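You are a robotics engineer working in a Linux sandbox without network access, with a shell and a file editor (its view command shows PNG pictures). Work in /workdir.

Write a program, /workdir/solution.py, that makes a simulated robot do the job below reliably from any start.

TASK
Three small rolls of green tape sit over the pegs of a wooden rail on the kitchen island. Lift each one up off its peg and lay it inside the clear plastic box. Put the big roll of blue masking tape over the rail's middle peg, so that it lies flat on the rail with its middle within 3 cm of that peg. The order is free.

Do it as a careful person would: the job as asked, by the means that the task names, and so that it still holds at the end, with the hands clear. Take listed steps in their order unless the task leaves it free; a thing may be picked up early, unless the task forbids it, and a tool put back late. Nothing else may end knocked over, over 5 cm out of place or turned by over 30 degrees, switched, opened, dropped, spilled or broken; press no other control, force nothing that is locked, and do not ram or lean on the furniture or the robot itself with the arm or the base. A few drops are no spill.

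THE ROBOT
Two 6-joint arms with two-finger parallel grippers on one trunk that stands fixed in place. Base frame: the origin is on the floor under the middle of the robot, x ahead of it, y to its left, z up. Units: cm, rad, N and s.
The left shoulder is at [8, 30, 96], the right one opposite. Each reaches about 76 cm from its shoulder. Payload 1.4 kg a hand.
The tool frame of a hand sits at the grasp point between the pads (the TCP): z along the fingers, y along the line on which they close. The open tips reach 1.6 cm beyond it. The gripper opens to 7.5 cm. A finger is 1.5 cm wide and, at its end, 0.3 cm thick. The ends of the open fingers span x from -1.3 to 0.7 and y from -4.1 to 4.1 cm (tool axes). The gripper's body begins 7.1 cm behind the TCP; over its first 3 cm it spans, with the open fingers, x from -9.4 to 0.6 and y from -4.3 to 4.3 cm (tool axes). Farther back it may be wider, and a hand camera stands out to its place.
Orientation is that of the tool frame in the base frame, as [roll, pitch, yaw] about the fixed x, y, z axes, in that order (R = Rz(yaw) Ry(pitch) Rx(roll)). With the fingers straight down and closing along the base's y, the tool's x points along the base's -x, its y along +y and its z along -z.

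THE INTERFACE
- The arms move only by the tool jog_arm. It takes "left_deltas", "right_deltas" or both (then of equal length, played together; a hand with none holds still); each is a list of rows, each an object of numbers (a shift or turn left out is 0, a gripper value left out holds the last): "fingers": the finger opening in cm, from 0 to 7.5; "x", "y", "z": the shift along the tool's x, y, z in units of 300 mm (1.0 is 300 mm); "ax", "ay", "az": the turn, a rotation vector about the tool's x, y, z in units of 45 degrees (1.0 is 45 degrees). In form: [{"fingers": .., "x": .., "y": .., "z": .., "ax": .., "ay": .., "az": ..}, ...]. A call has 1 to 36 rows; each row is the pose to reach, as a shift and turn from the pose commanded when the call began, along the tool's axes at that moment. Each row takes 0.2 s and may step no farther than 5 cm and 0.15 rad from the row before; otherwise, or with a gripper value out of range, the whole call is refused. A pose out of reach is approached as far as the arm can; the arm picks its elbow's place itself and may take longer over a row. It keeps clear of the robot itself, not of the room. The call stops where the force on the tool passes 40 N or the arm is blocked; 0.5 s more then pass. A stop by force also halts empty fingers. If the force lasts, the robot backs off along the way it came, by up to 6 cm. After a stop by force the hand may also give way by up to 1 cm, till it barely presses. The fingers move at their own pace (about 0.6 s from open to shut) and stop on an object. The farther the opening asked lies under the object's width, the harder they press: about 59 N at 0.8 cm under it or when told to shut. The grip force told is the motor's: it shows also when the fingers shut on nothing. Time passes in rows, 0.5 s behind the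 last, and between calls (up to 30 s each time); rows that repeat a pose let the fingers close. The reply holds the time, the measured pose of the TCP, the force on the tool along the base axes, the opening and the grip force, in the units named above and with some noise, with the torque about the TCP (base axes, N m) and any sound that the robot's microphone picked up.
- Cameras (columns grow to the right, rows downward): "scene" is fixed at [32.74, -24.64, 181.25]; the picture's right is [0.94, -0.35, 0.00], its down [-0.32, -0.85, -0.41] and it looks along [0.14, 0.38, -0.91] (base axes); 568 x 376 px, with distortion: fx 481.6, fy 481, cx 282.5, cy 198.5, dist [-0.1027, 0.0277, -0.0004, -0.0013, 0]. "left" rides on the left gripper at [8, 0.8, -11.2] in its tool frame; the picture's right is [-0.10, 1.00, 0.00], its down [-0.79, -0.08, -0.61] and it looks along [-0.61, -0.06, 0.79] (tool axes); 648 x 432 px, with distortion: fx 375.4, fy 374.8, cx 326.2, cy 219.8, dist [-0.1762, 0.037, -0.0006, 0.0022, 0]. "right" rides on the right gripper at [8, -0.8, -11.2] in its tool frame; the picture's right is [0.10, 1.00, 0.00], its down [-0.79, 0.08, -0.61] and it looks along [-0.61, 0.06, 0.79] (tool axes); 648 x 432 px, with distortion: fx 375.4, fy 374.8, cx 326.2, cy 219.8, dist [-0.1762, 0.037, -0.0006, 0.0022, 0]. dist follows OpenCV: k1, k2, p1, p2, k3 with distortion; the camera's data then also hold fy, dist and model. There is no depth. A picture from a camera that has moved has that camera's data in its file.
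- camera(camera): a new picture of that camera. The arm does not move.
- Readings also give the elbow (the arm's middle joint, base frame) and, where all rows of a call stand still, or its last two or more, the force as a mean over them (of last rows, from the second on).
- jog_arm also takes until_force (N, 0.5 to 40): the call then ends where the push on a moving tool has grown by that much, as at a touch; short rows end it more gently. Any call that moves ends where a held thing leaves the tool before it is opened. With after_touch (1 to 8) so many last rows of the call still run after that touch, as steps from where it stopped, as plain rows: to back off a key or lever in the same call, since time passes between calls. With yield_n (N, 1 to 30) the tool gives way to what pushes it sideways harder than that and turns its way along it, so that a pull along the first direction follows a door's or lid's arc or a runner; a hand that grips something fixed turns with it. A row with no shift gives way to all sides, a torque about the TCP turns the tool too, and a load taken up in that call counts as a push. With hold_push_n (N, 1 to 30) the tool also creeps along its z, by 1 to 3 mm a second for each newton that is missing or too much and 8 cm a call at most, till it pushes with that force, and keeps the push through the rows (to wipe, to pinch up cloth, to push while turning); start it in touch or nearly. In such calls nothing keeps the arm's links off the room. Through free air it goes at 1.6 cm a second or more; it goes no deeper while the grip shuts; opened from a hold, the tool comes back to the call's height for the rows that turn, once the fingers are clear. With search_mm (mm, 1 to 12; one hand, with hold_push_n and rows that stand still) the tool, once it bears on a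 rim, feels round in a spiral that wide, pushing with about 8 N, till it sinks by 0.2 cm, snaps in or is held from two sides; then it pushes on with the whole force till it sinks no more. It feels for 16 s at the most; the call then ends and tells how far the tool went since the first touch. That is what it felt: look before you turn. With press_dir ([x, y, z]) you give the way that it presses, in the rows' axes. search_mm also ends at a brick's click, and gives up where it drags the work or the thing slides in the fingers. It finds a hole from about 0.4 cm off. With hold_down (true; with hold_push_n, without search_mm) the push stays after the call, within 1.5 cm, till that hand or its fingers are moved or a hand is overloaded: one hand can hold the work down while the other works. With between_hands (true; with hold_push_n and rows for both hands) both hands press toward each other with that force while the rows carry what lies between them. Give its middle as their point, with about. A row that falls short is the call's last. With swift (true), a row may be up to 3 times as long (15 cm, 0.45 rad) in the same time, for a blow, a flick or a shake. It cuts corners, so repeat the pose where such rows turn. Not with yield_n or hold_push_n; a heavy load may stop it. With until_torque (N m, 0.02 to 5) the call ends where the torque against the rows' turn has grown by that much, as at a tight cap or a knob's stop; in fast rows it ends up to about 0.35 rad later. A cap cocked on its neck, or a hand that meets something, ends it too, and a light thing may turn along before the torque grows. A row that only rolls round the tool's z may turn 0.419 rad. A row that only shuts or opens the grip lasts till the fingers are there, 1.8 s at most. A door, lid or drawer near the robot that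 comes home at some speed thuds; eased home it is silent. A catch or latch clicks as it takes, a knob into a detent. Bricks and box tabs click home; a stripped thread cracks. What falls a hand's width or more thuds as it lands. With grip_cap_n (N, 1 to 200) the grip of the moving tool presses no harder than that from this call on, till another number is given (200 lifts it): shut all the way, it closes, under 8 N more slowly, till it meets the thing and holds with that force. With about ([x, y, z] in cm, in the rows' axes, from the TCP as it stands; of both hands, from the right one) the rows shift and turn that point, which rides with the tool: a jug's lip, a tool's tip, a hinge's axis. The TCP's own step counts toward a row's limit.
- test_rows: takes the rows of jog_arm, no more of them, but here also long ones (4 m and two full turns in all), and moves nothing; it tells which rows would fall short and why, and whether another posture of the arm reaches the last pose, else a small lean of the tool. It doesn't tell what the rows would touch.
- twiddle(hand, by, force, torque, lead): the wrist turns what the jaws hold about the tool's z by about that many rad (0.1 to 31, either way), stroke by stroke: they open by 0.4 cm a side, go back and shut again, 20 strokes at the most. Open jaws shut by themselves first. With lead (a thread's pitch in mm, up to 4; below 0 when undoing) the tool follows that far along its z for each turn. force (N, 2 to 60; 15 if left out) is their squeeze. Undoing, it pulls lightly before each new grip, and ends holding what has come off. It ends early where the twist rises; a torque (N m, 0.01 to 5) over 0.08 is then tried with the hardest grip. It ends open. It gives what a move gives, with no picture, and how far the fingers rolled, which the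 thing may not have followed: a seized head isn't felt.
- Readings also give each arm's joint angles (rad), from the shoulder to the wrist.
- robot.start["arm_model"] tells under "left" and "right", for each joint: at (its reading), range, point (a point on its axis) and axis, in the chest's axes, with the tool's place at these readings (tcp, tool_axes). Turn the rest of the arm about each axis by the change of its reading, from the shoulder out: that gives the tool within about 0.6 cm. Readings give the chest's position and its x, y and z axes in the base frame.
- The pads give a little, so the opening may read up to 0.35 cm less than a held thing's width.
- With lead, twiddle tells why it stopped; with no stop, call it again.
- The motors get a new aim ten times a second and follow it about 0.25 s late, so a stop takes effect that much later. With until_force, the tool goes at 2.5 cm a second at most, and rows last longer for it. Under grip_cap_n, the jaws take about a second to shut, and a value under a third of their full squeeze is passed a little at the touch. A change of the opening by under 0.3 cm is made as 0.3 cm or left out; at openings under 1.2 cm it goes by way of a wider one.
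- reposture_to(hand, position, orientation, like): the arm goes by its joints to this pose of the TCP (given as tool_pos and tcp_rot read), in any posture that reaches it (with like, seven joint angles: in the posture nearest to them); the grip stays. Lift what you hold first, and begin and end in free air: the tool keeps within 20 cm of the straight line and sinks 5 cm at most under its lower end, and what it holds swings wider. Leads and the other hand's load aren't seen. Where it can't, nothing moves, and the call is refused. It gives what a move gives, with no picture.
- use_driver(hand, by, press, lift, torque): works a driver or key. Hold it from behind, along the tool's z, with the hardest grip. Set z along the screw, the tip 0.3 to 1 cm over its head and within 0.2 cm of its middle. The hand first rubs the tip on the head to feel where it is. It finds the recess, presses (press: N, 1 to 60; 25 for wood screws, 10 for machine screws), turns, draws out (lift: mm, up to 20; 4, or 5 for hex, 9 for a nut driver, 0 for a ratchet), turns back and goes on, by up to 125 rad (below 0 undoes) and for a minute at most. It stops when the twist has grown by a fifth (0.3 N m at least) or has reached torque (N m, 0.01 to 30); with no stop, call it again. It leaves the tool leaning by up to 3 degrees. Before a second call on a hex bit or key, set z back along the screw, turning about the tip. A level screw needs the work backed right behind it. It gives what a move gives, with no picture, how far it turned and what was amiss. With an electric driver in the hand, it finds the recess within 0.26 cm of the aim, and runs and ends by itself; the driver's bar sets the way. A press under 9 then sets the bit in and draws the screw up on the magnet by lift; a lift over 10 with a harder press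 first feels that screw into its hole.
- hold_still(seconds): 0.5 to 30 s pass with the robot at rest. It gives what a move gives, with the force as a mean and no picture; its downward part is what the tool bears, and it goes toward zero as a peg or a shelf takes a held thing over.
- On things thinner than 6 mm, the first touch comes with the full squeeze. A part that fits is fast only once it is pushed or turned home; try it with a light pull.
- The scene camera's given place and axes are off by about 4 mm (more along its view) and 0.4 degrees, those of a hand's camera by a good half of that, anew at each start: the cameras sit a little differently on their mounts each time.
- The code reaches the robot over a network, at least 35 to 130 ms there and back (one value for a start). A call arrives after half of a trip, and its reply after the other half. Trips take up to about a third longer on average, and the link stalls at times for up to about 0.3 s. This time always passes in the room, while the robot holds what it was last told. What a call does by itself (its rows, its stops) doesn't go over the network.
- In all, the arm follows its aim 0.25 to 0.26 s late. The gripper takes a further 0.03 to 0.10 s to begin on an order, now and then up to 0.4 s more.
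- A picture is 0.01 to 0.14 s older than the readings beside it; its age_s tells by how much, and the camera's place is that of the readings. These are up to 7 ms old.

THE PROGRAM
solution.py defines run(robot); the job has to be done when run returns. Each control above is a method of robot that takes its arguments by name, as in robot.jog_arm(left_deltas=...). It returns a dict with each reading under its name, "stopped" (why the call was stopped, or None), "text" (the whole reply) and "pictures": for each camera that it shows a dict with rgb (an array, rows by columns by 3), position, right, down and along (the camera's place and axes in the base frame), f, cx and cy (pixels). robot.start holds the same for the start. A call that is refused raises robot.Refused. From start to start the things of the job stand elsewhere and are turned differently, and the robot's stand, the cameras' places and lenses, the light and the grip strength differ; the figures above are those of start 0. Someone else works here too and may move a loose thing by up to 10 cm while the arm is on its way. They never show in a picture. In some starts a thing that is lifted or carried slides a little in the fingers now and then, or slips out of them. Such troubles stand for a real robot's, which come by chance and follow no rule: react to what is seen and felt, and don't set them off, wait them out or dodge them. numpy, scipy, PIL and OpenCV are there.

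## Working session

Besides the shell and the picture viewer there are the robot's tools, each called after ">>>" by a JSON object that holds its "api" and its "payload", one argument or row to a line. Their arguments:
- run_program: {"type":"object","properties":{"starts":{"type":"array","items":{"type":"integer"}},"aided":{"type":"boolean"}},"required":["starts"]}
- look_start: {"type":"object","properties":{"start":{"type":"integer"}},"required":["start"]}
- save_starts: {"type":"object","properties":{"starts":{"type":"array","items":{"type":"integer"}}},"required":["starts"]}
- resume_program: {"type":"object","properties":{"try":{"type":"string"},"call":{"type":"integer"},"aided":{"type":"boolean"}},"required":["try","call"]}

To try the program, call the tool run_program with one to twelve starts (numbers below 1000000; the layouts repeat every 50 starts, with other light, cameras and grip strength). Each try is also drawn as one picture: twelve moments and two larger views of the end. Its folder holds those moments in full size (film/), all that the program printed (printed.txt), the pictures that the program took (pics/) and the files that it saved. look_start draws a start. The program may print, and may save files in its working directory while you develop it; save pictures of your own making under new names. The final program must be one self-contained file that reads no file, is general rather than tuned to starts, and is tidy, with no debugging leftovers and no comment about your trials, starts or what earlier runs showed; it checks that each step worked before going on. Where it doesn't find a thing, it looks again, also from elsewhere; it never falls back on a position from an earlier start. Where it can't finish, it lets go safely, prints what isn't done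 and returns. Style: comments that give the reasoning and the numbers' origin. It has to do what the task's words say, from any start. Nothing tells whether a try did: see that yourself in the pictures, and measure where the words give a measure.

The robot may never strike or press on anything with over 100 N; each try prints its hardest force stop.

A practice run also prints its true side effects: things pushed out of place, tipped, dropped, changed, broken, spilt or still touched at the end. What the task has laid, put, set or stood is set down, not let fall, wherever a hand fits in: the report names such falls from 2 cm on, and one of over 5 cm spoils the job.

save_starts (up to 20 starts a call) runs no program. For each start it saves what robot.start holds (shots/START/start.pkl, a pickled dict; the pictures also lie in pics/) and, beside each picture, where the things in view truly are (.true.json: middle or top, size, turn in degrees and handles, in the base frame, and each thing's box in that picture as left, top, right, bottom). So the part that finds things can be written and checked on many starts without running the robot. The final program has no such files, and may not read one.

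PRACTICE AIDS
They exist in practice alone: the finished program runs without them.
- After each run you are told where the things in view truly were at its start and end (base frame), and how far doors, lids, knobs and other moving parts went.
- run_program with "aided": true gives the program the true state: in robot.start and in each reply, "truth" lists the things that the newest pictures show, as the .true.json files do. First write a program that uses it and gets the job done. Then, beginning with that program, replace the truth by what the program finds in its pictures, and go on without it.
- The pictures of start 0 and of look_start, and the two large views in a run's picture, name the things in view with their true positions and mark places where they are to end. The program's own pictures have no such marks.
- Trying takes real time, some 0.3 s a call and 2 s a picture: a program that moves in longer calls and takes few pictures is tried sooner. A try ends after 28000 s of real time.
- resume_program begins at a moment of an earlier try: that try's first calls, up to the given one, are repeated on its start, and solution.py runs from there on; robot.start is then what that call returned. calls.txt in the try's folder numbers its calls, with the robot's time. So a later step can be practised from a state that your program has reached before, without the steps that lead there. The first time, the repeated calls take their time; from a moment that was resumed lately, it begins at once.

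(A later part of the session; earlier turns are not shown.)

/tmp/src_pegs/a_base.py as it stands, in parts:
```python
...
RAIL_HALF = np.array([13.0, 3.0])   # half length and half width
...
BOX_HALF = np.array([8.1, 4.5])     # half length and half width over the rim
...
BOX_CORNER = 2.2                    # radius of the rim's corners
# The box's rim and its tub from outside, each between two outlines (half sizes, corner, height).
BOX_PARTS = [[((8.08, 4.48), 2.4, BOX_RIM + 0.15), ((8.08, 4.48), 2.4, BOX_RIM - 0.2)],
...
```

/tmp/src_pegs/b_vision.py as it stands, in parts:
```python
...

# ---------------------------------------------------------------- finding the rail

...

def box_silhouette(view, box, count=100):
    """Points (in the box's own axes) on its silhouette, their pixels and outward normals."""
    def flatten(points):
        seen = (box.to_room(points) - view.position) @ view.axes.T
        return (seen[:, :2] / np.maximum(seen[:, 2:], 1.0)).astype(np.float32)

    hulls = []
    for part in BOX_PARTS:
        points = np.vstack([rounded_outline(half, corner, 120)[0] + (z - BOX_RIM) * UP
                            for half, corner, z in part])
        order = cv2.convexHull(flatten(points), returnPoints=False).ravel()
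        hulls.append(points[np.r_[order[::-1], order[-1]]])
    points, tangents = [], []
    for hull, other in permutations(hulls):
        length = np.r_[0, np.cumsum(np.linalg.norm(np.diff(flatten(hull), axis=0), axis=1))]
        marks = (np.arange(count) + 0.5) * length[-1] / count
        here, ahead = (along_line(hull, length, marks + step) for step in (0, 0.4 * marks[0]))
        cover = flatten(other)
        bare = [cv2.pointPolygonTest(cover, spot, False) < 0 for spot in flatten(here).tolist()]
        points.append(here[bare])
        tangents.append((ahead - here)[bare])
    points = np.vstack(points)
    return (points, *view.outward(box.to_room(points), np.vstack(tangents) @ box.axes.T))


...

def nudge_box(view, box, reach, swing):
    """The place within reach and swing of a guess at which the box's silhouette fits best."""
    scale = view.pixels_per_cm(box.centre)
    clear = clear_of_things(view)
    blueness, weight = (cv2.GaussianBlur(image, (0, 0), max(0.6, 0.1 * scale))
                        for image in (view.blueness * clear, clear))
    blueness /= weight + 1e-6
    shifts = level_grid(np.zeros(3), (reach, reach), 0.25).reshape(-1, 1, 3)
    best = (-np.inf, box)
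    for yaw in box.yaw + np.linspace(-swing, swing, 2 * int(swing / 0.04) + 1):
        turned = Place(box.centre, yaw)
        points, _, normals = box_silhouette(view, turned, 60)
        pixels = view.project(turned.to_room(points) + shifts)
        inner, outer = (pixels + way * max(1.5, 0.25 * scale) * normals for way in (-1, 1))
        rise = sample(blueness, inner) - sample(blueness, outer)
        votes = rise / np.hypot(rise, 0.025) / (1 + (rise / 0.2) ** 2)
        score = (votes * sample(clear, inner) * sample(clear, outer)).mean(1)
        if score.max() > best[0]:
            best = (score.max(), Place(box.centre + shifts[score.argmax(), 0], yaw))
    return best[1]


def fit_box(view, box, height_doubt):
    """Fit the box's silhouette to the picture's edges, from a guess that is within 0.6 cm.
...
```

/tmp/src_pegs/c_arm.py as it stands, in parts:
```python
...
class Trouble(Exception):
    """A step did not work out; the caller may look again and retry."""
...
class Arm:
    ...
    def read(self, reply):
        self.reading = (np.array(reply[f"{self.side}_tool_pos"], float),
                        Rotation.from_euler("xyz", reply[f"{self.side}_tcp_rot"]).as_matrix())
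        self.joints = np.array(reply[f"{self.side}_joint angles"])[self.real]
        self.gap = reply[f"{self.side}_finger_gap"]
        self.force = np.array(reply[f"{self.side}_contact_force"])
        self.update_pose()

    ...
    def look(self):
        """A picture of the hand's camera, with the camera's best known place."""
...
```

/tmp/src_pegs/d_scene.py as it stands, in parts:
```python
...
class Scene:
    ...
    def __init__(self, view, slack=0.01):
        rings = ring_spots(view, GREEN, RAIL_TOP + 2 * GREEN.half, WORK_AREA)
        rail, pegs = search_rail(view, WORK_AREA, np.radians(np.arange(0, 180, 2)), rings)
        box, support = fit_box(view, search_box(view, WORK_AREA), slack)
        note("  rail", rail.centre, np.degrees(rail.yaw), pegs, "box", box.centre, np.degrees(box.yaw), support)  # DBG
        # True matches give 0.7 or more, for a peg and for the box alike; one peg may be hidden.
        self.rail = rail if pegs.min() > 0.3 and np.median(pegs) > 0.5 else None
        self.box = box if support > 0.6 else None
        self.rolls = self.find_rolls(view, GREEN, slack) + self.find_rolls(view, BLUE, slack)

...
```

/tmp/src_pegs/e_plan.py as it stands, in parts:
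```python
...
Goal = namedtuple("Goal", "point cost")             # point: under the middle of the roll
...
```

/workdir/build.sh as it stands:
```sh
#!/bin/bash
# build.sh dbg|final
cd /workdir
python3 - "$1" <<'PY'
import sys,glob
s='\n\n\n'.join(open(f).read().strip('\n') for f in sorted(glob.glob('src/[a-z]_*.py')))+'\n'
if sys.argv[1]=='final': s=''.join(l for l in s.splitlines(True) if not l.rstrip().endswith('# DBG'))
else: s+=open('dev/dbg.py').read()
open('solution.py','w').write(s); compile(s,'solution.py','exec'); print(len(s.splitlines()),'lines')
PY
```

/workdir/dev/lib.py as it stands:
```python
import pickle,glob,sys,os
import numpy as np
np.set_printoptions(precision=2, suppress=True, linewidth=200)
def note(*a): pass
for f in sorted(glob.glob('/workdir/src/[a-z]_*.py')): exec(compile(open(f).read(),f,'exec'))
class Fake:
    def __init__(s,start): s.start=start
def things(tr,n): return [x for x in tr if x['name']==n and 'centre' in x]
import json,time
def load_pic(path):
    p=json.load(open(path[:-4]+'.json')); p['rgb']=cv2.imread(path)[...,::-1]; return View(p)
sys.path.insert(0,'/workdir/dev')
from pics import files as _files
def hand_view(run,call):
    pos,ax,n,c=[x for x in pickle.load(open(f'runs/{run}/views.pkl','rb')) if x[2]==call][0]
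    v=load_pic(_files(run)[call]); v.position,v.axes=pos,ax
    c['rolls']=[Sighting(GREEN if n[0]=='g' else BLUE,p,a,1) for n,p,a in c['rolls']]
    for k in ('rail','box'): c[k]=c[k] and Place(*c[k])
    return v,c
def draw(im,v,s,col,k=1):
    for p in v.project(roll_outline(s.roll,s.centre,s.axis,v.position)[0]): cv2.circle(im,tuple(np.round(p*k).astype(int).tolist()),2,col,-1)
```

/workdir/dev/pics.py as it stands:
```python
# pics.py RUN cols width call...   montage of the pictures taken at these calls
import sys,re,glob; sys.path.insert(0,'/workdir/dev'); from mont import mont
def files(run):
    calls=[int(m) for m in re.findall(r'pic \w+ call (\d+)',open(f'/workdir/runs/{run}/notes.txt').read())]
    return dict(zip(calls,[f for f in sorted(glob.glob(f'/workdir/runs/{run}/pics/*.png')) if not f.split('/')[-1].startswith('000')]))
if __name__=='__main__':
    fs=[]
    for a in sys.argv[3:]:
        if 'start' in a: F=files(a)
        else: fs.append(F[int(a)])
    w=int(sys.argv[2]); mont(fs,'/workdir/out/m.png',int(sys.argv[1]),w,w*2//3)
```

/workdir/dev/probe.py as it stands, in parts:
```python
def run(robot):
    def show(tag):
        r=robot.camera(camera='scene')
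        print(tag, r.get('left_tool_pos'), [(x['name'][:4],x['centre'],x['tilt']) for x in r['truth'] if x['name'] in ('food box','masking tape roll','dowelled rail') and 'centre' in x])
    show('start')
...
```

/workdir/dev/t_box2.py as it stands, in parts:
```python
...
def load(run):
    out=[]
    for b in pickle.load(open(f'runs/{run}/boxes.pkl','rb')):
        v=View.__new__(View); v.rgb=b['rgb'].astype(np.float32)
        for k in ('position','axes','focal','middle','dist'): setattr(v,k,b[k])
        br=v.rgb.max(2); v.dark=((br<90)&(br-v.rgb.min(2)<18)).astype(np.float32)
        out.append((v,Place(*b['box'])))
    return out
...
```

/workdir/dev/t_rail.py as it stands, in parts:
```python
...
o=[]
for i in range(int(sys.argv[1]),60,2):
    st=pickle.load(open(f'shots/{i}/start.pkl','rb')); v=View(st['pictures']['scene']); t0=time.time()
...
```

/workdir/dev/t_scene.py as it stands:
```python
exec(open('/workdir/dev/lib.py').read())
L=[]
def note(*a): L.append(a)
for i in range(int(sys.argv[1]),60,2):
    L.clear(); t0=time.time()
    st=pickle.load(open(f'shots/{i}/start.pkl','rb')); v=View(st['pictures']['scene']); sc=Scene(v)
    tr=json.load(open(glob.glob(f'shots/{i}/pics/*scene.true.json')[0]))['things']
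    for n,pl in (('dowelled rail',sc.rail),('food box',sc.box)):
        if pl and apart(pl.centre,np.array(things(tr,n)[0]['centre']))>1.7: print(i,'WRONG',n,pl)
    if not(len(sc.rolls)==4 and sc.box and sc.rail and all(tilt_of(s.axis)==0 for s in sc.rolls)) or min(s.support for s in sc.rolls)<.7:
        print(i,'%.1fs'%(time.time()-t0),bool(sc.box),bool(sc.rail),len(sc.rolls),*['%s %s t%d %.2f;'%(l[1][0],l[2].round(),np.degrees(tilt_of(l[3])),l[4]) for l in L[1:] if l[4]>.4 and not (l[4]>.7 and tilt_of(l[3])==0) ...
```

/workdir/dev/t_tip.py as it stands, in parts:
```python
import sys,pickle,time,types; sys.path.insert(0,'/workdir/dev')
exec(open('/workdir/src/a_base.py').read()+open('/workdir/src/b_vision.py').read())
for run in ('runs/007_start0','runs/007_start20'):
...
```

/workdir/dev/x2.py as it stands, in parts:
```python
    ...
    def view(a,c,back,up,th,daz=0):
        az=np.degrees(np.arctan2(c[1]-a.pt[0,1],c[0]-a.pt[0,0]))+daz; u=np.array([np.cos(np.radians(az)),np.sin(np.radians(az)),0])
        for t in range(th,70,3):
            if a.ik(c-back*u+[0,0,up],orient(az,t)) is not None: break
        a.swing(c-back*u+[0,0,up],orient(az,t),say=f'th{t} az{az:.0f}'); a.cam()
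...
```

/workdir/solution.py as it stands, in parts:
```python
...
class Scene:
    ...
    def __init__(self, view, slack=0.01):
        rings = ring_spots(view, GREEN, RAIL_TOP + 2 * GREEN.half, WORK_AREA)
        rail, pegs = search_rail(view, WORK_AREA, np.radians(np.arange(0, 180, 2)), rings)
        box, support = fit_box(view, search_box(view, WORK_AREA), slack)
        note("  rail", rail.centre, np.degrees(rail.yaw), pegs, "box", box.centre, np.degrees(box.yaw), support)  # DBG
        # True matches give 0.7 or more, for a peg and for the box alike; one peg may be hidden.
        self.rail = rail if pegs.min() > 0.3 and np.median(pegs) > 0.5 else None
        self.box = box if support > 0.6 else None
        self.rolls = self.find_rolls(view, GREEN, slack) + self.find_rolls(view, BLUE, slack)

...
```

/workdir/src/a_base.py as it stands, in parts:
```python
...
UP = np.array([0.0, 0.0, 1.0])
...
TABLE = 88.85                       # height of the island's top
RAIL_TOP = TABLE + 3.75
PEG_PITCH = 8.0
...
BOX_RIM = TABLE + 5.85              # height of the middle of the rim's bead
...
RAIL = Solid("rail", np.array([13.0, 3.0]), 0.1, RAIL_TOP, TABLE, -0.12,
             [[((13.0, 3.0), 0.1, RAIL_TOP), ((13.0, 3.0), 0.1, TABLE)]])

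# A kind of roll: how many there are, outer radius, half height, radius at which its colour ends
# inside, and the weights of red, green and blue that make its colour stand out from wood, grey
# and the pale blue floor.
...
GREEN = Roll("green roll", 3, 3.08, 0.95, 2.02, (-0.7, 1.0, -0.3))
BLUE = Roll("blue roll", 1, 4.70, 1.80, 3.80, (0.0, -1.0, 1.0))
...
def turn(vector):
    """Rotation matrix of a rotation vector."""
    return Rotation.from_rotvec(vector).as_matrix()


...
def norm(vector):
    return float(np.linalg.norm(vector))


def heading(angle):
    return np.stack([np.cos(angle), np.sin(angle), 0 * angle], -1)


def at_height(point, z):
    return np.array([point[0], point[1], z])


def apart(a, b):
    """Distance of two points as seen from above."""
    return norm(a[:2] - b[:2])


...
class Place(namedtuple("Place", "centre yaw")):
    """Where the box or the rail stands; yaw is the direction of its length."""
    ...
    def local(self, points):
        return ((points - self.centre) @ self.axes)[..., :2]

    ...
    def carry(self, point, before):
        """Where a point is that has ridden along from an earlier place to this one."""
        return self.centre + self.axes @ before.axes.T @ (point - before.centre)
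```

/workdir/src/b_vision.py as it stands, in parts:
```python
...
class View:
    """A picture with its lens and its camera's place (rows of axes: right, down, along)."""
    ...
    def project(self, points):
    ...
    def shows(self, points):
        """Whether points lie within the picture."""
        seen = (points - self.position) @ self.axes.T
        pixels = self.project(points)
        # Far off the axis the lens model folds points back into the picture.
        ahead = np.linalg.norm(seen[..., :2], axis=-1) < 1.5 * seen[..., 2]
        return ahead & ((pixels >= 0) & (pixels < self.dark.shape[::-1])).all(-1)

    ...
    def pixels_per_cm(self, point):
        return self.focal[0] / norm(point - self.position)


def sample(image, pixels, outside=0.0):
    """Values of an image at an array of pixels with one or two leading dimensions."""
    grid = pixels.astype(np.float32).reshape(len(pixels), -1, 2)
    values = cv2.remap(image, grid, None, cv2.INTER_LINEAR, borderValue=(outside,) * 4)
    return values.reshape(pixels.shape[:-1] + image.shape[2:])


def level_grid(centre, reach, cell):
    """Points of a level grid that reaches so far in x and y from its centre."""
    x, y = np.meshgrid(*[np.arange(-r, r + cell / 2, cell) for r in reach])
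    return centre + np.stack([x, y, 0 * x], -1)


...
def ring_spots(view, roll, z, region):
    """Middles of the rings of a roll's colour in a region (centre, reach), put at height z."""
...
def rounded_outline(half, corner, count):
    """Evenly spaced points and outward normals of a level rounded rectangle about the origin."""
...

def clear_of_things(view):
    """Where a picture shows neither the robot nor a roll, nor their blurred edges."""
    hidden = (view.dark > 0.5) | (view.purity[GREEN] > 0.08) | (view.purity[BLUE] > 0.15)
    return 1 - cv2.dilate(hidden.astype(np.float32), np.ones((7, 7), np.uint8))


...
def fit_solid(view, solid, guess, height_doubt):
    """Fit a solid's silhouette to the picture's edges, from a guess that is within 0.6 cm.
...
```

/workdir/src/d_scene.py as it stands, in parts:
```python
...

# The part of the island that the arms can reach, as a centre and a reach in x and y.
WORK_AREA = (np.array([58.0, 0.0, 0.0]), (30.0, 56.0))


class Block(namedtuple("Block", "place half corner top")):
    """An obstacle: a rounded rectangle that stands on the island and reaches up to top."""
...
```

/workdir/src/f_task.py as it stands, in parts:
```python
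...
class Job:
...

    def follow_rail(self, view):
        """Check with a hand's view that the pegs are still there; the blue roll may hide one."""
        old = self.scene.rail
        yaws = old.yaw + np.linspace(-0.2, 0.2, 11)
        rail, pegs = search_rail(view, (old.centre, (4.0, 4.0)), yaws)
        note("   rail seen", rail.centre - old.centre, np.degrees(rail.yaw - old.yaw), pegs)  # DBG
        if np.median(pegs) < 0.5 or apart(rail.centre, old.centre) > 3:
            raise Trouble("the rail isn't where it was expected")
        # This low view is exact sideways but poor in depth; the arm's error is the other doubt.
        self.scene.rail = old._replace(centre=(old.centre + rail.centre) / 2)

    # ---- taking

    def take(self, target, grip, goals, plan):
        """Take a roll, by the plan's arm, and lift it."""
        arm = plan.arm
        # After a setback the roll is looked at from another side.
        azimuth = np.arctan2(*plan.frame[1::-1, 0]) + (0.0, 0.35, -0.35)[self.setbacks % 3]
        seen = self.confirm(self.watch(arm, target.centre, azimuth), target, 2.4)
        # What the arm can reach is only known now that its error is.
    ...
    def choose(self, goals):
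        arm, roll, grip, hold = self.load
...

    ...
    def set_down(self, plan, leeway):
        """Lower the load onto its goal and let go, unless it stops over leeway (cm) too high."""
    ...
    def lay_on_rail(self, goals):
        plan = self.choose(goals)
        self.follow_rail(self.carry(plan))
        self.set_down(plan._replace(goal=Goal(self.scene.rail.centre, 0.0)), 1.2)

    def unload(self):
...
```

```bash
cd /workdir; cat > dev/t_rail2.py <<'EOF'
exec(open('/workdir/dev/lib.py').read())
R=pickle.load(open('out/rails.pkl','rb'))
def scores(view, solid, region, mask, endw, cut):
    cell = 0.3
    half = int(norm(solid.half) / cell) + 2
    field = 0.0; clear=clear_of_things(view)
    for z, facing in ((solid.near, 1), (solid.far, -1)):
        grid = level_grid(at_height(region[0], z), np.add(region[1], half * cell), cell)
        blur = max(0.1, 0.4 * cell * view.pixels_per_cm(grid.mean((0, 1))))
        image = cv2.GaussianBlur(view.blueness / solid.contrast, (0, 0), blur)
        level = np.where(view.shows(grid), sample(image, view.project(grid), np.nan), np.nan)
        slope = np.gradient(cv2.GaussianBlur(level, (0, 0), 0.17 / cell), cell)
        slope = np.nan_to_num(np.dstack(slope[::-1]))
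        steep = np.linalg.norm(slope, axis=2, keepdims=True)
        side = facing * (slope * (grid - view.position)[..., :2]).sum(2, keepdims=True) > 0
        if mask: side=side*sample(clear,view.project(grid))[...,None]
        field += side * slope / np.hypot(steep, 0.5) / (1 + (steep / cut) ** 2)
    points, normals = rounded_outline(solid.half, solid.corner, 200)
    normals=normals*[endw,1,1]
    M=-np.inf
    for yaw in np.arange(0, np.pi, 0.55 / solid.half[0]):
        rotation = turn(yaw * UP)
        cells = np.round(points @ rotation.T / cell).astype(int) + half
        template = np.zeros((2 * half + 1, 2 * half + 1, 2), np.float32)
        np.add.at(template, (cells[:, 1], cells[:, 0]), -(normals @ rotation.T)[:, :2])
        M=np.maximum(M,cv2.matchTemplate(field.astype(np.float32), template, cv2.TM_CCORR))
    return M/200,grid[half:-half,half:-half]
V=[(View(pickle.load(open(f'shots/{i}/start.pkl','rb'))['pictures']['scene']),R[i][0]) for i in range(0,60,2)]
V+=[(load_pic(_files(run)[c]),np.array(p)) for run,c,p in (('013_start18',250,(63,2.4,92)),('013_start6',297,(66.3,13.8,92)))]
for cfg in eval(sys.argv[1]):
    o=[]
    for v,c in V:
        M,g=scores(v,RAIL,WORK_AREA,*cfg); d=np.linalg.norm((g-c)[...,:2],axis=2)
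        o.append([M[d<1].max(),M[d>3].max()])
    o=np.array(o); print(cfg,o.mean(0),'ratio',np.sort(o[:,0]/o[:,1])[:5],o[-2:].ravel())
EOF
export OMP_NUM_THREADS=1; (python3 dev/t_rail2.py '[(1,1,5),(1,3,5),(0,3,5),(1,3,2)]' & python3 dev/t_rail2.py '[(1,5,5),(0,4,2),(1,2,3),(1,4,3)]'; wait) 2>&1 | tail -20
```

```text
(1, 1, 5) [0.39 0.32] ratio [0.57 0.93 0.93 0.96 0.97] [0.3  0.29 0.36 0.39]
(1, 3, 5) [0.62 0.43] ratio [0.91 0.97 1.12 1.13 1.2 ] [0.57 0.44 0.51 0.39]
(0, 3, 5) [0.61 0.69] ratio [0.49 0.57 0.65 0.65 0.71] [0.61 0.58 0.55 0.68]
(1, 3, 2) [0.57 0.39] ratio [0.96 1.   1.08 1.12 1.18] [0.53 0.41 0.49 0.35]
(1, 5, 5) [0.86 0.61] ratio [0.88 1.05 1.06 1.11 1.11] [0.85 0.63 0.65 0.5 ]
(0, 4, 2) [0.64 0.64] ratio [0.52 0.76 0.78 0.79 0.79] [0.66 0.55 0.58 0.58]
(1, 2, 3) [0.49 0.35] ratio [0.78 1.05 1.14 1.15 1.19] [0.42 0.33 0.43 0.34]
(1, 4, 3) [0.71 0.5 ] ratio [0.91 1.07 1.09 1.13 1.18] [0.69 0.52 0.58 0.39]
```

```bash
cd /workdir; cat > dev/t_rail3.py <<'EOF'
src=open('/workdir/dev/t_rail2.py').read().split("for cfg in")[0]
src=src.replace("M=-np.inf","M=-np.inf;Y=0").replace("M=np.maximum(M,cv2.matchTemplate(field.astype(np.float32), template, cv2.TM_CCORR))","m=cv2.matchTemplate(field.astype(np.float32), template, cv2.TM_CCORR); Y=np.where(m>M,yaw,Y); M=np.maximum(M,m)").replace("return M/200,grid","return M/200,Y,grid").replace("range(0,60,2)","range(int(sys.argv[1]),60,2)")
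exec(src)
o=[]
for n,(v,c) in enumerate(V):
    M,Y,g=scores(v,RAIL,WORK_AREA,1,3,3); C=[]
    for k in range(5):
        ij=np.unravel_index(np.argmax(M),M.shape); p,s=fit_solid(v,RAIL,Place(g[ij],Y[ij]),0.01); C.append((apart(p.centre,c),s,M[ij],k,*p.centre[:2],np.degrees(p.yaw),*(p.centre-c)[:2]))
        M[np.linalg.norm(g-g[ij],axis=2)<4]=-1
    C=np.array(C); t=C[C[:,0]<1.5]; f=C[C[:,0]>1.5]; f=f[f[:,1].argmax()]
    if not len(t): print(n,'none',C[0]); continue
    o.append([n,t[0,3],t[0,1],*t[0,7:],f[1],*f[4:7]])
o=np.array(o); print(o.mean(0),o.std(0)); print(o[np.argsort(o[:,2]-o[:,5])][:6]); print(o[-2:], o[:,1].max())
EOF
export OMP_NUM_THREADS=1; (python3 dev/t_rail3.py 0 >/tmp/a & python3 dev/t_rail3.py 1 >/tmp/b; wait) 2>&1 | tail -20; cat /tmp/a /tmp/b
```

```text
17 none [ 2.71  0.28  0.57  0.   60.33 -3.54 76.66 -2.67  0.46]
[ 15.45   0.1    0.82  -0.1   -0.15   0.35  55.   -10.3   88.24] [ 9.38  0.53  0.13  0.11  0.11  0.25  9.99 12.31 39.58]
[[ 31.     0.     0.42  -0.14   0.02   0.98  39.38  20.41  90.  ]
 [  8.     3.     0.6   -0.18  -0.09   0.95  29.12  -2.4   90.02]
 [  3.     0.     0.76  -0.17  -0.05   0.95  39.4   -6.2   90.18]
 [ 25.     0.     0.79  -0.2   -0.14   0.91  35.17   9.13  89.99]
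 [ 27.     0.     0.86  -0.2   -0.2    0.53  66.8   19.69  90.08]
 [  5.     0.     0.58  -0.17  -0.38   0.25  60.46 -10.3   73.6 ]]
[[30.    0.    0.71  0.32  0.11  0.24 53.35 -8.72  3.51]
 [31.    0.    0.42 -0.14  0.02  0.98 39.38 20.41 90.  ]] 3.0
9 none [ 2.95  0.39  0.48  0.   70.47 28.15 92.71  2.72  1.15]
[15.71  0.1   0.84 -0.1  -0.15  0.5  49.57 -6.27 76.03] [ 9.31  0.39  0.14  0.12  0.12  0.29 11.28 16.72 42.73]
[[31.    0.    0.42 -0.14  0.02  0.98 39.38 20.41 90.  ]
 [27.    0.    0.49 -0.26 -0.23  0.95 35.41  9.86 90.34]
 [20.    0.    0.63 -0.25 -0.36  0.97 34.15 -2.46 90.18]
 [16.    0.    0.8  -0.07 -0.    1.   34.9  10.08 90.54]
 [10.    0.    0.77 -0.06 -0.03  0.93 34.72 -2.66 90.1 ]
 [18.    0.    0.82 -0.15 -0.21  0.95 35.54  7.69 89.95]]
[[30.    0.    0.71  0.32  0.11  0.24 53.35 -8.72  3.51]
 [31.    0.    0.42 -0.14  0.02  0.98 39.38 20.41 90.  ]] 2.0
```

```bash
cd /workdir; cp /tmp/src_pegs/* src/; python3 - <<'EOF'
def sub(f,a,b,n=1):
    s=open(f).read(); assert s.count(a)==n,(f,a,s.count(a)); open(f,'w').write(s.replace(a,b))
C='src/c_arm.py'; F='src/f_task.py'; B='src/b_vision.py'; D='src/d_scene.py'; E='src/e_plan.py'; A='src/a_base.py'
s=open(B).read()
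a=s.index("# ---------------------------------------------------------------- finding the rail"); b=s.index("def box_silhouette")
s=s[:a]+'''# ---------------------------------------------------------------- finding the rail and the box

SEARCH_CELL = 0.3


def along_line(points, length, marks):
    return np.column_stack([np.interp(marks, length, values) for values in points.T])


def rounded_outline(half, corner, count):
    """Evenly spaced points and outward normals of a level rounded rectangle about the origin."""
    angles = np.linspace(0, 2 * np.pi, 2000, endpoint=False) + 1e-3
    normals = heading(np.r_[angles, angles[0]])
    points = np.sign(normals) * np.r_[np.subtract(half, corner), 0] + corner * normals
    length = np.r_[0, np.cumsum(np.linalg.norm(np.diff(points, axis=0), axis=1))]
    marks = (np.arange(count) + 0.5) * length[-1] / count
    return along_line(points, length, marks), along_line(normals, length, marks)


def edge_field(view, grid, contrast):
    """On a level grid, arrows up to 1 long that point into a thing which is bluer than the
    island by about contrast. Far stronger edges belong to other things and fade out."""
    blur = max(0.1, 0.4 * SEARCH_CELL * view.pixels_per_cm(grid.mean((0, 1))))
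    level = sample(cv2.GaussianBlur(view.blueness, (0, 0), blur), view.project(grid), np.nan)
    level[~view.shows(grid)] = np.nan
    slope = np.gradient(cv2.GaussianBlur(level / contrast, (0, 0), 0.17 / SEARCH_CELL), SEARCH_CELL)
    slope = np.nan_to_num(np.dstack(slope[::-1]))
    steep = np.linalg.norm(slope, axis=2, keepdims=True)
    return slope / np.hypot(steep, 0.5) / (1 + (steep / 5) ** 2)


def outline_match(field, points, normals, yaw):
    """For each cell, how well a field's arrows point into an outline that is turned by yaw."""
    rotation = turn(yaw * UP)
    cells = np.round(points @ rotation.T / SEARCH_CELL).astype(int)
    half = np.abs(cells).max()
    template = np.zeros((2 * half + 1, 2 * half + 1, 2), np.float32)
    np.add.at(template, (cells[:, 1] + half, cells[:, 0] + half), -(normals @ rotation.T)[:, :2])
    padded = np.pad(field.astype(np.float32), ((half, half), (half, half), (0, 0)))
    return cv2.matchTemplate(padded, template / len(points), cv2.TM_CCORR)


def peg_map(view, feet):
    """How much a view looks like a bare peg standing on each of these points, from 0 to 1.

    The pegs are some 30 % yellower than the rail.
    """
    wood = np.where((view.purity[BLUE] > 0.08) | (view.dark > 0.5), np.nan, view.blueness)
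    aside = np.cross(feet - view.position, UP)
    aside /= np.linalg.norm(aside, axis=-1, keepdims=True) + 1e-9
    votes = []
    for z in (0.5, 1.1, 1.7, 2.3):
        left, peg, right = (sample(wood, view.project(feet + z * UP + way * aside), np.nan)
                            for way in (-1.1, 0.0, 1.1))
        votes.append(np.clip(np.nan_to_num(np.minimum(left, right) - peg) / 0.25, 0, 1))
    shown = (np.mean(votes, 0) * view.shows(feet)).astype(np.float32)
    return cv2.GaussianBlur(shown, (0, 0), 0.2 / SEARCH_CELL)


def search_rail(view, region, yaws, rings=()):
    """The rail in a region (centre, reach), by its outline and its three pegs; and the score.

    rings: middles of green rolls at the rail's height; each may hide a peg.
    """
    tops = level_grid(at_height(region[0], RAIL_TOP), np.add(region[1], RAIL_HALF[0]), SEARCH_CELL)
    # The rail is 8 to 20 % yellower than the island. It ends at its foot on the side toward the
    # camera, and at its top on the far side.
    field, clear = 0.0, clear_of_things(view)
    for grid, facing in ((tops - (RAIL_TOP - TABLE) * UP, 1), (tops, -1)):
        arrows = edge_field(view, grid, -0.12) * sample(clear, view.project(grid))[..., None]
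        field += arrows * (facing * (arrows * (grid - view.position)[..., :2]).sum(2, keepdims=True) > 0)
    pegs = peg_map(view, tops)
    # An edge looks like pegs all along, so what shows between the three counts against them.
    gaps = pegs.copy()
    for ring in rings:
        off = np.linalg.norm((tops - ring)[..., :2], axis=2)
        pegs[off < 2.5] = 0.8 - 0.1 * off[off < 2.5] ** 2
        gaps[off < 5.0] = 0
    points, normals = rounded_outline(RAIL_HALF, 0.1, 200)
    outside = (np.abs(tops - region[0])[..., :2] > region[1]).any(2)
    cells = (tops - tops[0, 0])[..., :2] / SEARCH_CELL
    best = (None, -np.inf)
    for yaw in yaws:
        step = heading(yaw)[:2] * PEG_PITCH / SEARCH_CELL
        row = np.array([sample(pegs, cells + k * step) for k in (-1, 0, 1)])
        score = row.mean(0) + row.min(0) - sum(sample(gaps, cells + k * step) for k in (-0.5, 0.5))
        # The short ends count threefold: they tell the rail from the island's edge.
        body = outline_match(field, points, normals * [3, 1, 1], yaw)
        if HOOK: HOOK(tops, yaw, row, score - row.mean(0) - row.min(0), body, outside)  # DBG
        score = np.where(outside, -np.inf, score + body)
        if score.max() > best[1]:
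            best = (Place(tops.reshape(-1, 3)[score.argmax()], yaw), score.max())
    return best


HOOK = None  # DBG
def search_box(view, region):
    """The best match of the box's rim within a region (centre, reach).

    The clear plastic makes what lies behind it about 5 % bluer.
    """
    grid = level_grid(at_height(region[0], BOX_RIM), np.add(region[1], BOX_HALF[0]), SEARCH_CELL)
    field = edge_field(view, grid, 0.05)
    points, normals = rounded_outline(BOX_HALF, BOX_CORNER, 160)
    best = (None, -np.inf)
    for yaw in np.radians(np.arange(0, 180, 4)):
        score = outline_match(field, points, normals, yaw)
        if score.max() > best[1]:
            best = (Place(grid.reshape(-1, 3)[score.argmax()], yaw), score.max())
    return best[0]


'''+s[b:]
open(B,'w').write(s)
EOF
cat > dev/t_rail4.py <<'EOF'
exec(open('/workdir/dev/lib.py').read())
import re
R=pickle.load(open('out/rails.pkl','rb'))
J=[(f's{i}',glob.glob(f'shots/{i}/pics/*scene.png')[0],R[i][0]) for i in range(0,60,2)]
for run in sorted(os.listdir('runs')):
    if not re.match(r'01[023]',run): continue
    T=open(f'runs/{run}/notes.txt').read(); F=_files(run); calls=[int(c) for c in re.findall(r'pic scene call (\d+)',T)]
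    c0=R[int(run.split('start')[1])][0]
    J+=[(f'{run}:{c}',F[c],c0) for c in calls[4:10]]
out=[]
for name,f,c in J[int(sys.argv[1])::2]:
    v=load_pic(f); D=[]
    def HOOK(tops,yaw,row,gap,body,outside):
        d=np.linalg.norm((tops-c)[...,:2],axis=2); X=np.stack([row.mean(0),row.min(0),gap,body,d,tops[...,0],tops[...,1]],-1)[~outside]
        s=X[:,0]+X[:,3]+0.5*X[:,2]
        for m in (X[:,4]<1.6,X[:,4]>2.5):
            for q in (s,X[:,:3].sum(1),X[:,3]):
                i=np.flatnonzero(m); D.append(X[i[np.argpartition(-q[i],5)[:5]]])
    t0=time.time(); search_rail(v,WORK_AREA,np.radians(np.arange(0,180,2.5)),ring_spots(v,GREEN,RAIL_TOP+1.9,WORK_AREA))
    out.append((name,np.vstack(D)))
pickle.dump(out,open(f'out/rail4_{sys.argv[1]}.pkl','wb'))
EOF
export OMP_NUM_THREADS=1; time (python3 dev/t_rail4.py 0 & python3 dev/t_rail4.py 1; wait) 2>&1 | tail -20
cat > dev/t_rail5.py <<'EOF'
import pickle,numpy as np
np.set_printoptions(precision=2,suppress=True,linewidth=200)
O=sum((pickle.load(open(f'out/rail4_{i}.pkl','rb')) for i in (0,1)),[]); print(len(O))
for w in ((1,1,1,0),(1,1,1,1),(1,0,1,1),(1,0.5,1,1.5),(1,0,0.5,1),(1,1,1,2),(1,0,1,2)):
    r=[]
    for n,X in O:
        s=X[:,:4]@w; t=s[X[:,4]<1.6].max(); i=np.flatnonzero(X[:,4]>2.5); i=i[s[i].argmax()]; r.append((t-s[i],t,s[i],n,X[i]))
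    r.sort(key=lambda x:x[0]); print(w,'true min',np.sort([x[1] for x in r])[:4],'false max',np.sort([x[2] for x in r])[-4:],'margins',*[f'{x[3]} {x[0]:.2f}' for x in r[:4]])
EOF
python3 dev/t_rail5.py
```

```text
70
(1, 1, 1, 0) true min [0.26 0.27 0.71 0.96] false max [0.91 0.93 0.94 1.  ] margins 013_start18:265 -0.44 013_start18:250 -0.43 013_start6:204 0.20 013_start6:141 0.44
(1, 1, 1, 1) true min [0.77 0.77 1.24 1.4 ] false max [1.03 1.04 1.04 1.07] margins 013_start18:250 -0.13 013_start18:265 -0.10 013_start6:204 0.68 013_start2:225 0.71
(1, 0, 1, 1) true min [0.77 0.77 0.88 0.88] false max [0.9  0.9  0.9  0.96] margins 013_start18:250 0.05 013_start18:265 0.07 013_start2:225 0.21 013_start2:189 0.24
(1, 0.5, 1, 1.5) true min [1.03 1.03 1.3  1.3 ] false max [1.14 1.15 1.15 1.24] margins 013_start18:250 0.13 013_start18:265 0.17 013_start2:225 0.48 013_start2:189 0.53
(1, 0, 0.5, 1) true min [0.77 0.77 0.88 0.88] false max [0.9  0.9  0.9  0.96] margins 013_start18:250 0.05 013_start18:265 0.08 013_start2:225 0.21 013_start2:189 0.24
(1, 1, 1, 2) true min [1.29 1.3  1.71 1.72] false max [1.38 1.39 1.44 1.51] margins 013_start18:250 0.20 013_start18:265 0.24 013_start2:189 0.71 013_start2:225 0.73
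(1, 0, 1, 2) true min [1.24 1.24 1.28 1.29] false max [1.37 1.38 1.42 1.44] margins 013_start2:189 0.23 013_start2:225 0.25 013_start2:249 0.35 013_start18:250 0.37
real	1m17.399s
user	2m21.428s
sys	0m9.367s
```

```bash
cd /workdir; python3 - <<'EOF'
def sub(f,a,b,n=1):
    s=open(f).read(); assert s.count(a)==n,(f,a,s.count(a)); open(f,'w').write(s.replace(a,b))
C='src/c_arm.py'; F='src/f_task.py'; B='src/b_vision.py'; D='src/d_scene.py'; E='src/e_plan.py'; A='src/a_base.py'
sub(B,'''def search_rail(view, region, yaws, rings=()):
    """The rail in a region (centre, reach), by its outline and its three pegs; and the score.

    rings: middles of green rolls at the rail's height; each may hide a peg.
    """
''','''def search_rail(view, region, yaws):
    """The rail in a region (centre, reach), by its outline and its three pegs; and the score.

    The pegs alone are faint from straight above, and the outline alone is easily mistaken.
    """
''')
sub(B,'''    for ring in rings:
        off = np.linalg.norm((tops - ring)[..., :2], axis=2)
        pegs[off < 2.5] = 0.8 - 0.1 * off[off < 2.5] ** 2
        gaps[off < 5.0] = 0
''','''    # A green roll stands in for the peg that it hides; under the blue one there may be pegs.
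    for spot in ring_spots(view, GREEN, RAIL_TOP + 2 * GREEN.half, WORK_AREA):
        off = np.linalg.norm((tops - spot)[..., :2], axis=2)
        pegs[off < 2.5] = 0.8 - 0.1 * off[off < 2.5] ** 2
        gaps[off < 5.0] = 0
    for spot in ring_spots(view, BLUE, RAIL_TOP + 2 * BLUE.half, WORK_AREA):
        pegs = np.maximum(pegs, 0.4 * (np.linalg.norm((tops - spot)[..., :2], axis=2) < 6.5))
''')
sub(B,"score = np.where(outside, -np.inf, score + body)","score = np.where(outside, -np.inf, score + 2 * body)")
sub(D,'''# The part of the island that the arms can reach, as a centre and a reach in x and y.
WORK_AREA = (np.array([58.0, 0.0, 0.0]), (30.0, 56.0))


''','')
sub(A,'''# The box's rim and its tub''','''# The box's rim and its tub''')
sub(A,'''
# A kind of roll:''','''
# What the arms can reach of the island, as a centre and a reach in x and y.
WORK_AREA = (np.array([58.0, 0.0, 0.0]), (30.0, 56.0))

# A kind of roll:''')
sub(D,'''        rings = ring_spots(view, GREEN, RAIL_TOP + 2 * GREEN.half, WORK_AREA)
        rail, pegs = search_rail(view, WORK_AREA, np.radians(np.arange(0, 180, 2)), rings)
''','''        rail, score = search_rail(view, WORK_AREA, np.radians(np.arange(0, 180, 2.5)))
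''')
sub(D,"np.degrees(rail.yaw), pegs,","np.degrees(rail.yaw), score,")
sub(D,'''        # True matches give 0.7 or more, for a peg and for the box alike; one peg may be hidden.
        self.rail = rail if pegs.min() > 0.3 and np.median(pegs) > 0.5 else None
''','''        # The true rail scores 1.7 to 3, and the true box has a support of 0.7 or more.
        self.rail = rail if score > 1.5 else None
''')
EOF
sed -i 's/,ring_spots(v,GREEN,RAIL_TOP+1.9,WORK_AREA))/)/' dev/t_rail4.py
export OMP_NUM_THREADS=1; (python3 dev/t_rail4.py 0 & python3 dev/t_rail4.py 1; wait) 2>&1 | tail -20; python3 dev/t_rail5.py | sed -n 6p
cat > dev/t_rail6.py <<'EOF'
exec(open('/workdir/dev/lib.py').read())
import re
for run in sorted(os.listdir('runs')):
    if not re.match(r'01[03]',run) or not os.path.exists(f'runs/{run}/views.pkl'): continue
    T=open(f'runs/{run}/notes.txt').read().splitlines(); c=0; n=0
    for l in T:
        m=re.match(r'\s+pic (\w+) call (\d+)',l)
        if m: cam,c=m[1],int(m[2])
        if 'rail seen' in l and sys.argv[1]=='0':
            v,ctx=hand_view(run,c); old=ctx['rail']; p,s=search_rail(v,(old.centre,(4,4)),old.yaw+np.linspace(-.2,.2,11)); print(run,c,old.local(p.centre),'%.0f %.2f'%(np.degrees(p.yaw-old.yaw),s),'| old',l[12:])
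        if l.startswith('  rail [') and cam!='scene' and sys.argv[1]=='1' and n<6:
            n+=1; v,ctx=hand_view(run,c); p,s=search_rail(v,WORK_AREA,np.radians(np.arange(0,180,2.5))); print(run,c,p.centre,'%.0f %.2f'%(np.degrees(p.yaw),s))
EOF
python3 dev/t_rail6.py 0 > /tmp/a & python3 dev/t_rail6.py 1 >/tmp/b; wait; cat /tmp/a /tmp/b
```

```text
(1, 0, 0.5, 1) true min [0.88 0.88 0.88 0.93] false max [0.9  0.9  0.9  0.96] margins 013_start2:249 0.20 013_start2:225 0.21 013_start2:189 0.24 013_start6:204 0.28
013_start0 211 [1.6 1.7] 0 1.04 | old  [-1.75  1.    0.  ] 6.88 [0.96 0.95 0.  ]
013_start18 237 [-0.2 -0.7] -5 0.88 | old  [0.   0.25 0.  ] 0.00 [0.73 0.85 0.  ]
013_start2 240 [ 0.1 -0.7] -5 1.04 | old  [0.75 0.   0.  ] 0.00 [0.98 0.91 0.  ]
013_start29 256 [ 0.4 -0.4] -5 1.00 | old  [-0.5   0.75  0.  ] 2.29 [0.67 0.89 0.  ]
013_start46 212 [-0.2 -0.4] 0 1.80 | old  [0. 0. 0.] 2.29 [0.72 0.66 0.84]
013_start6 263 [ 0.4 -0.7] -5 1.38 | old  [1.   0.25 0.  ] -4.58 [0.95 0.53 0.18]
013_start18 252 [59.7  5.1 92.6] 75 0.72
013_start18 254 [62.1  4.5 92.6] 90 1.91
013_start18 256 [62.7  4.2 92.6] 90 2.25
013_start18 259 [63.   3.3 92.6] 98 0.83
013_start18 261 [61.8  1.8 92.6] 100 1.21
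013_start18 263 [62.4  2.1 92.6] 95 2.16
013_start6 215 [66.  13.8 92.6] 88 2.72
013_start6 284 [65.1 15.  92.6] 90 2.73
013_start6 286 [66.  16.8 92.6] 90 2.27
013_start6 288 [65.4 17.1 92.6] 90 2.48
013_start6 291 [ 85.8 -47.4  92.6] 2 0.70
013_start6 293 [63.9 15.  92.6] 92 1.48
```

```bash
cd /workdir; export OMP_NUM_THREADS=1; python3 dev/t_rail5.py | sed -n 7p; cat > dev/t_rail7.py <<'EOF'
exec(open('/workdir/dev/lib.py').read())
rng=np.random.default_rng(0)
for run,c in (('013_start0',211),('013_start18',237),('013_start2',240),('013_start29',256),('013_start46',212),('013_start6',263)):
    v,ctx=hand_view(run,c); old=ctx['rail']; o=[]
    for k in range(13):
        d=rng.uniform(4,10)*heading(np.float64(rng.uniform(0,6.3)))*(k>0); g=old.centre+d
        p,s=search_rail(v,(g,(10,10)),old.yaw+np.linspace(-.3,.3,13)); o.append('%.1f/%.1f'%(apart(p.centre,g),s))
    print(run,*o)
EOF
python3 dev/t_rail7.py
```

```text
(1, 1, 1, 2) true min [1.71 1.72 1.73 1.77] false max [1.44 1.44 1.45 1.51] margins 013_start18:265 0.52 013_start18:250 0.52 013_start6:204 0.62 013_start2:249 0.64
013_start0 2.3/1.0 6.0/1.1 11.0/1.1 9.1/1.0 9.3/1.1 9.9/0.9 9.8/0.8 7.9/1.1 8.2/1.0 3.6/1.0 4.9/1.0 8.8/1.0 5.3/1.0
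013_start18 0.9/0.9 8.4/0.9 8.8/0.9 4.9/0.9 7.3/0.9 6.2/0.8 10.0/1.0 7.9/0.9 8.1/0.9 5.3/0.9 5.9/0.9 4.0/0.9 8.9/0.9
013_start2 0.7/1.0 5.4/1.1 6.6/1.0 4.7/1.0 6.0/1.0 5.1/1.0 6.2/1.0 4.5/1.1 5.6/1.1 7.1/1.1 5.9/1.1 7.6/1.0 6.8/1.1
013_start29 0.4/1.0 8.8/1.0 7.4/1.0 6.7/1.0 8.0/1.0 4.9/1.0 9.4/1.0 4.1/1.0 9.6/1.0 4.8/1.0 9.6/1.0 6.5/1.0 8.8/1.0
013_start46 0.4/1.8 6.1/1.8 4.1/1.7 7.5/1.8 8.0/1.8 8.8/1.9 9.3/1.8 8.9/1.9 6.4/1.9 10.1/1.9 5.6/1.9 9.3/1.8 4.9/1.8
013_start6 0.8/1.4 9.9/1.3 5.8/1.3 9.3/1.3 9.8/1.3 7.6/1.3 8.6/1.3 6.5/1.3 4.7/1.3 6.9/1.3 4.3/1.4 4.9/1.3 6.0/1.3
```

```bash
cd /workdir; python3 - <<'EOF'
def sub(f,a,b,n=1):
    s=open(f).read(); assert s.count(a)==n,(f,a,s.count(a)); open(f,'w').write(s.replace(a,b))
C='src/c_arm.py'; F='src/f_task.py'; B='src/b_vision.py'; D='src/d_scene.py'; E='src/e_plan.py'; A='src/a_base.py'
s=open(F).read()
a=s.index("    def follow_rail("); b=s.index("    # ---- taking")
s=s[:a]+'''    def check_rail(self, view):
        """Check that the rail is still there. So low a view places it to about 2 cm only."""
        old = self.scene.rail
        rail, _ = search_rail(view, (old.centre, (10.0, 10.0)), old.yaw + np.linspace(-0.3, 0.3, 13))
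        note("   rail seen", rail.centre - old.centre, np.degrees(rail.yaw - old.yaw), _)  # DBG
        if apart(rail.centre, old.centre) > 3:
            raise Trouble("the rail isn't where it was expected")

'''+s[b:]
open(F,'w').write(s)
sub(F,'''        self.follow_rail(self.carry(plan))
        self.set_down(plan._replace(goal=Goal(self.scene.rail.centre, 0.0)), 1.2)
''','''        self.check_rail(self.carry(plan))
        self.set_down(self.choose(goals), 1.2)
''')
sub(F,'''        self.check_rail(self.carry(plan))
        self.set_down(self.choose(goals), 1.2)
''','''        self.check_rail(self.carry(plan))
        self.set_down(plan, 1.2)
''')
s=open(B).read()
s=''.join(l for l in s.splitlines(True) if 'HOOK' not in l)
s=s.replace('''        body = outline_match(field, points, normals * [3, 1, 1], yaw)
        score = np.where(outside, -np.inf, score + 2 * body)
''','''        score += 2 * outline_match(field, points, normals * [3, 1, 1], yaw)
        score[outside] = -np.inf
''')
open(B,'w').write(s)
EOF
./build.sh dbg; export OMP_NUM_THREADS=1; (python3 dev/t_scene.py 0 & python3 dev/t_scene.py 1; wait) 2>&1 | tail
```

```text
1610 lines
19 1.9s False True 4 n 4
```

```bash
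cd /workdir; export OMP_NUM_THREADS=1; cat > dev/t_box2.py <<'EOF'
exec(open('/workdir/dev/lib.py').read())
o=[]
for i in range(int(sys.argv[1]),60,2):
    v=View(pickle.load(open(f'shots/{i}/start.pkl','rb'))['pictures']['scene'])
    c=np.array(things(json.load(open(glob.glob(f'shots/{i}/pics/*scene.true.json')[0]))['things'],'food box')[0]['centre'])
    grid = level_grid(at_height(WORK_AREA[0], BOX_RIM), np.add(WORK_AREA[1], BOX_HALF[0]), SEARCH_CELL)
    f0 = edge_field(v, grid, 0.05); r=[i]
    points, normals = rounded_outline(BOX_HALF, BOX_CORNER, 160)
    for field in (f0,f0*sample(clear_of_things(v),v.project(grid))[...,None]):
        M=np.max([outline_match(field,points,normals,y) for y in np.radians(np.arange(0,180,4))],0)
        d=np.linalg.norm((grid-c)[...,:2],axis=2); F=np.where(d>4,M,0); r+=[M[d<2.5].max(),F.max(),*grid.reshape(-1,3)[F.argmax()][:2]]
    o.append(r)
o=np.array(o); print(o[np.argsort(o[:,1]-o[:,2])][:4]); print(o[np.argsort(o[:,5]-o[:,6])][:3])
EOF
python3 dev/t_box2.py 0 > /tmp/a & python3 dev/t_box2.py 1 >/tmp/b; wait; cat /tmp/a /tmp/b
```

```text
[[ 14.     0.79   0.65  25.3    4.9    0.79   0.38  44.8  -20.6 ]
 [ 22.     0.67   0.5   31.    -4.7    0.65   0.36  49.9  -25.7 ]
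 [ 40.     0.82   0.61  24.7   25.     0.76   0.42  47.5  -11.6 ]
 [ 42.     0.77   0.55  26.2   -7.7    0.77   0.37  54.4   14.5 ]]
[[ 22.     0.67   0.5   31.    -4.7    0.65   0.36  49.9  -25.7 ]
 [ 32.     0.81   0.6   24.7   -2.6    0.81   0.49  39.1  -17.6 ]
 [ 40.     0.82   0.61  24.7   25.     0.76   0.42  47.5  -11.6 ]]
[[ 19.     0.53   0.57  25.9  -26.     0.53   0.46  62.5    5.8 ]
 [ 11.     0.63   0.59  60.7   46.9    0.63   0.45  48.4  -12.2 ]
 [ 37.     0.68   0.62  29.8  -18.2    0.62   0.41  53.8  -31.4 ]
 [ 45.     0.66   0.54  36.4    3.1    0.49   0.38  56.2   -4.4 ]]
[[ 19.     0.53   0.57  25.9  -26.     0.53   0.46  62.5    5.8 ]
 [ 45.     0.66   0.54  36.4    3.1    0.49   0.38  56.2   -4.4 ]
 [ 11.     0.63   0.59  60.7   46.9    0.63   0.45  48.4  -12.2 ]]
```

```bash
cd /workdir; python3 - <<'EOF'
def sub(f,a,b,n=1):
    s=open(f).read(); assert s.count(a)==n,(f,a,s.count(a)); open(f,'w').write(s.replace(a,b))
B='src/b_vision.py'; D='src/d_scene.py'
s=open(B).read()
a=s.index("def search_box("); b=s.index("def box_silhouette")
s=s[:a]+'''def search_box(view, slack):
    """The box anywhere in the work area, and the fit's support; slack is the doubt of its height.

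    The clear plastic makes what lies behind it about 5 % bluer. That is faint, so the best few
    matches of the rim are each given a closer look.
    """
    grid = level_grid(at_height(WORK_AREA[0], BOX_RIM), WORK_AREA[1], SEARCH_CELL)
    field = edge_field(view, grid, 0.05)
    points, normals = rounded_outline(BOX_HALF, BOX_CORNER, 160)
    yaws = np.radians(np.arange(0, 180, 4))
    scores = np.array([outline_match(field, points, normals, yaw) for yaw in yaws])
    fits = []
    for _ in range(3):
        k, i, j = np.unravel_index(scores.argmax(), scores.shape)
        box, support = fit_box(view, Place(grid[i, j], yaws[k]), slack)
        fits.append((scores[k, i, j] + support, box, support))
        scores[:, np.linalg.norm(grid - grid[i, j], axis=2) < 3] = 0
    note("  boxes", *[f"{f[0]:.2f}/{f[2]:.2f}" for f in fits])  # DBG
    return max(fits, key=lambda fit: fit[0])[1:]


'''+s[b:]
# clear_of_things goes before its first use
a=s.index("def clear_of_things"); b=s.index("def nudge_box"); fn=s[a:b]; s=s[:a]+s[b:]
a=s.index("def edge_field"); s=s[:a]+fn+s[a:]
open(B,'w').write(s)
sub(B,'''    return slope / np.hypot(steep, 0.5) / (1 + (steep / 5) ** 2)
''','''    clear = sample(clear_of_things(view), view.project(grid))[..., None]
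    return clear * slope / np.hypot(steep, 0.5) / (1 + (steep / 5) ** 2)
''')
sub(B,"    field, clear = 0.0, clear_of_things(view)\n","    field = 0.0\n")
sub(B,'''        arrows = edge_field(view, grid, -0.12) * sample(clear, view.project(grid))[..., None]
        field += arrows * (facing * (arrows * (grid - view.position)[..., :2]).sum(2, keepdims=True) > 0)
''','''        arrows = edge_field(view, grid, -0.12)
        away = (arrows * (grid - view.position)[..., :2]).sum(2, keepdims=True)
        field += arrows * (facing * away > 0)
''')
sub(D,"        box, support = fit_box(view, search_box(view, WORK_AREA), slack)\n","        box, support = search_box(view, slack)\n")
EOF
cat > dev/t_box3.py <<'EOF'
exec(open('/workdir/dev/lib.py').read())
import re
L=[]
def note(*a): L.append(a)
J=[(f's{i}',glob.glob(f'shots/{i}/pics/*scene.png')[0]) for i in range(60)]
for run in sorted(os.listdir('runs')):
    if not re.match(r'01[023]',run): continue
    T=open(f'runs/{run}/notes.txt').read(); F=_files(run); calls=[int(c) for c in re.findall(r'pic scene call (\d+)',T)]
    J+=[(f'{run}:{c}',F[c]) for c in calls[2:10]]
o=[]
for n,f in J[int(sys.argv[1])::2]:
    L.clear(); b,s=search_box(load_pic(f),0.01); t=sorted([float(x.split('/')[0]) for x in L[0][1:]]); o.append((t[-1]-t[-2],s,n,L[0][1:]))
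for x in sorted(o)[:4]+sorted(o,key=lambda x:x[1])[:3]: print('%.2f %.2f'%x[:2],x[2],*x[3])
EOF
export OMP_NUM_THREADS=1; python3 dev/t_box3.py 0 > /tmp/a & python3 dev/t_box3.py 1 >/tmp/b; wait; cat /tmp/a /tmp/b;  (python3 dev/t_scene.py 0 & python3 dev/t_scene.py 1; wait) 2>&1 | tail
```

```text
0.42 0.99 013_start6:130 1.81/0.99 1.03/0.63 1.39/1.00
0.61 1.00 013_start6:175 1.81/1.00 1.20/0.80 0.71/0.32
0.66 0.81 013_start18:222 1.58/0.81 0.92/0.47 0.77/0.38
0.68 0.86 013_start18:265 1.63/0.86 0.95/0.50 0.79/0.41
0.70 0.74 013_start18:98 1.53/0.74 0.83/0.37 0.78/0.36
0.77 0.76 s18 1.60/0.76 0.83/0.38 0.78/0.37
0.66 0.81 013_start18:222 1.58/0.81 0.92/0.47 0.77/0.38
0.37 0.72 s19 1.25/0.72 0.88/0.42 0.68/0.24
0.48 0.94 s33 1.75/0.94 1.27/0.87 0.91/0.52
0.53 0.99 013_start6:141 1.80/0.99 1.27/0.86 0.72/0.34
0.57 0.90 s45 1.38/0.90 0.81/0.44 0.35/0.00
0.37 0.72 s19 1.25/0.72 0.88/0.42 0.68/0.24
0.58 0.73 s3 1.44/0.73 0.86/0.37 0.66/0.28
0.67 0.74 s31 1.51/0.74 0.78/0.37 0.84/0.48
```

```bash
cd /workdir; ./build.sh dbg; python3 -m pyflakes solution.py 2>/dev/null | head
```

```text
1617 lines
```

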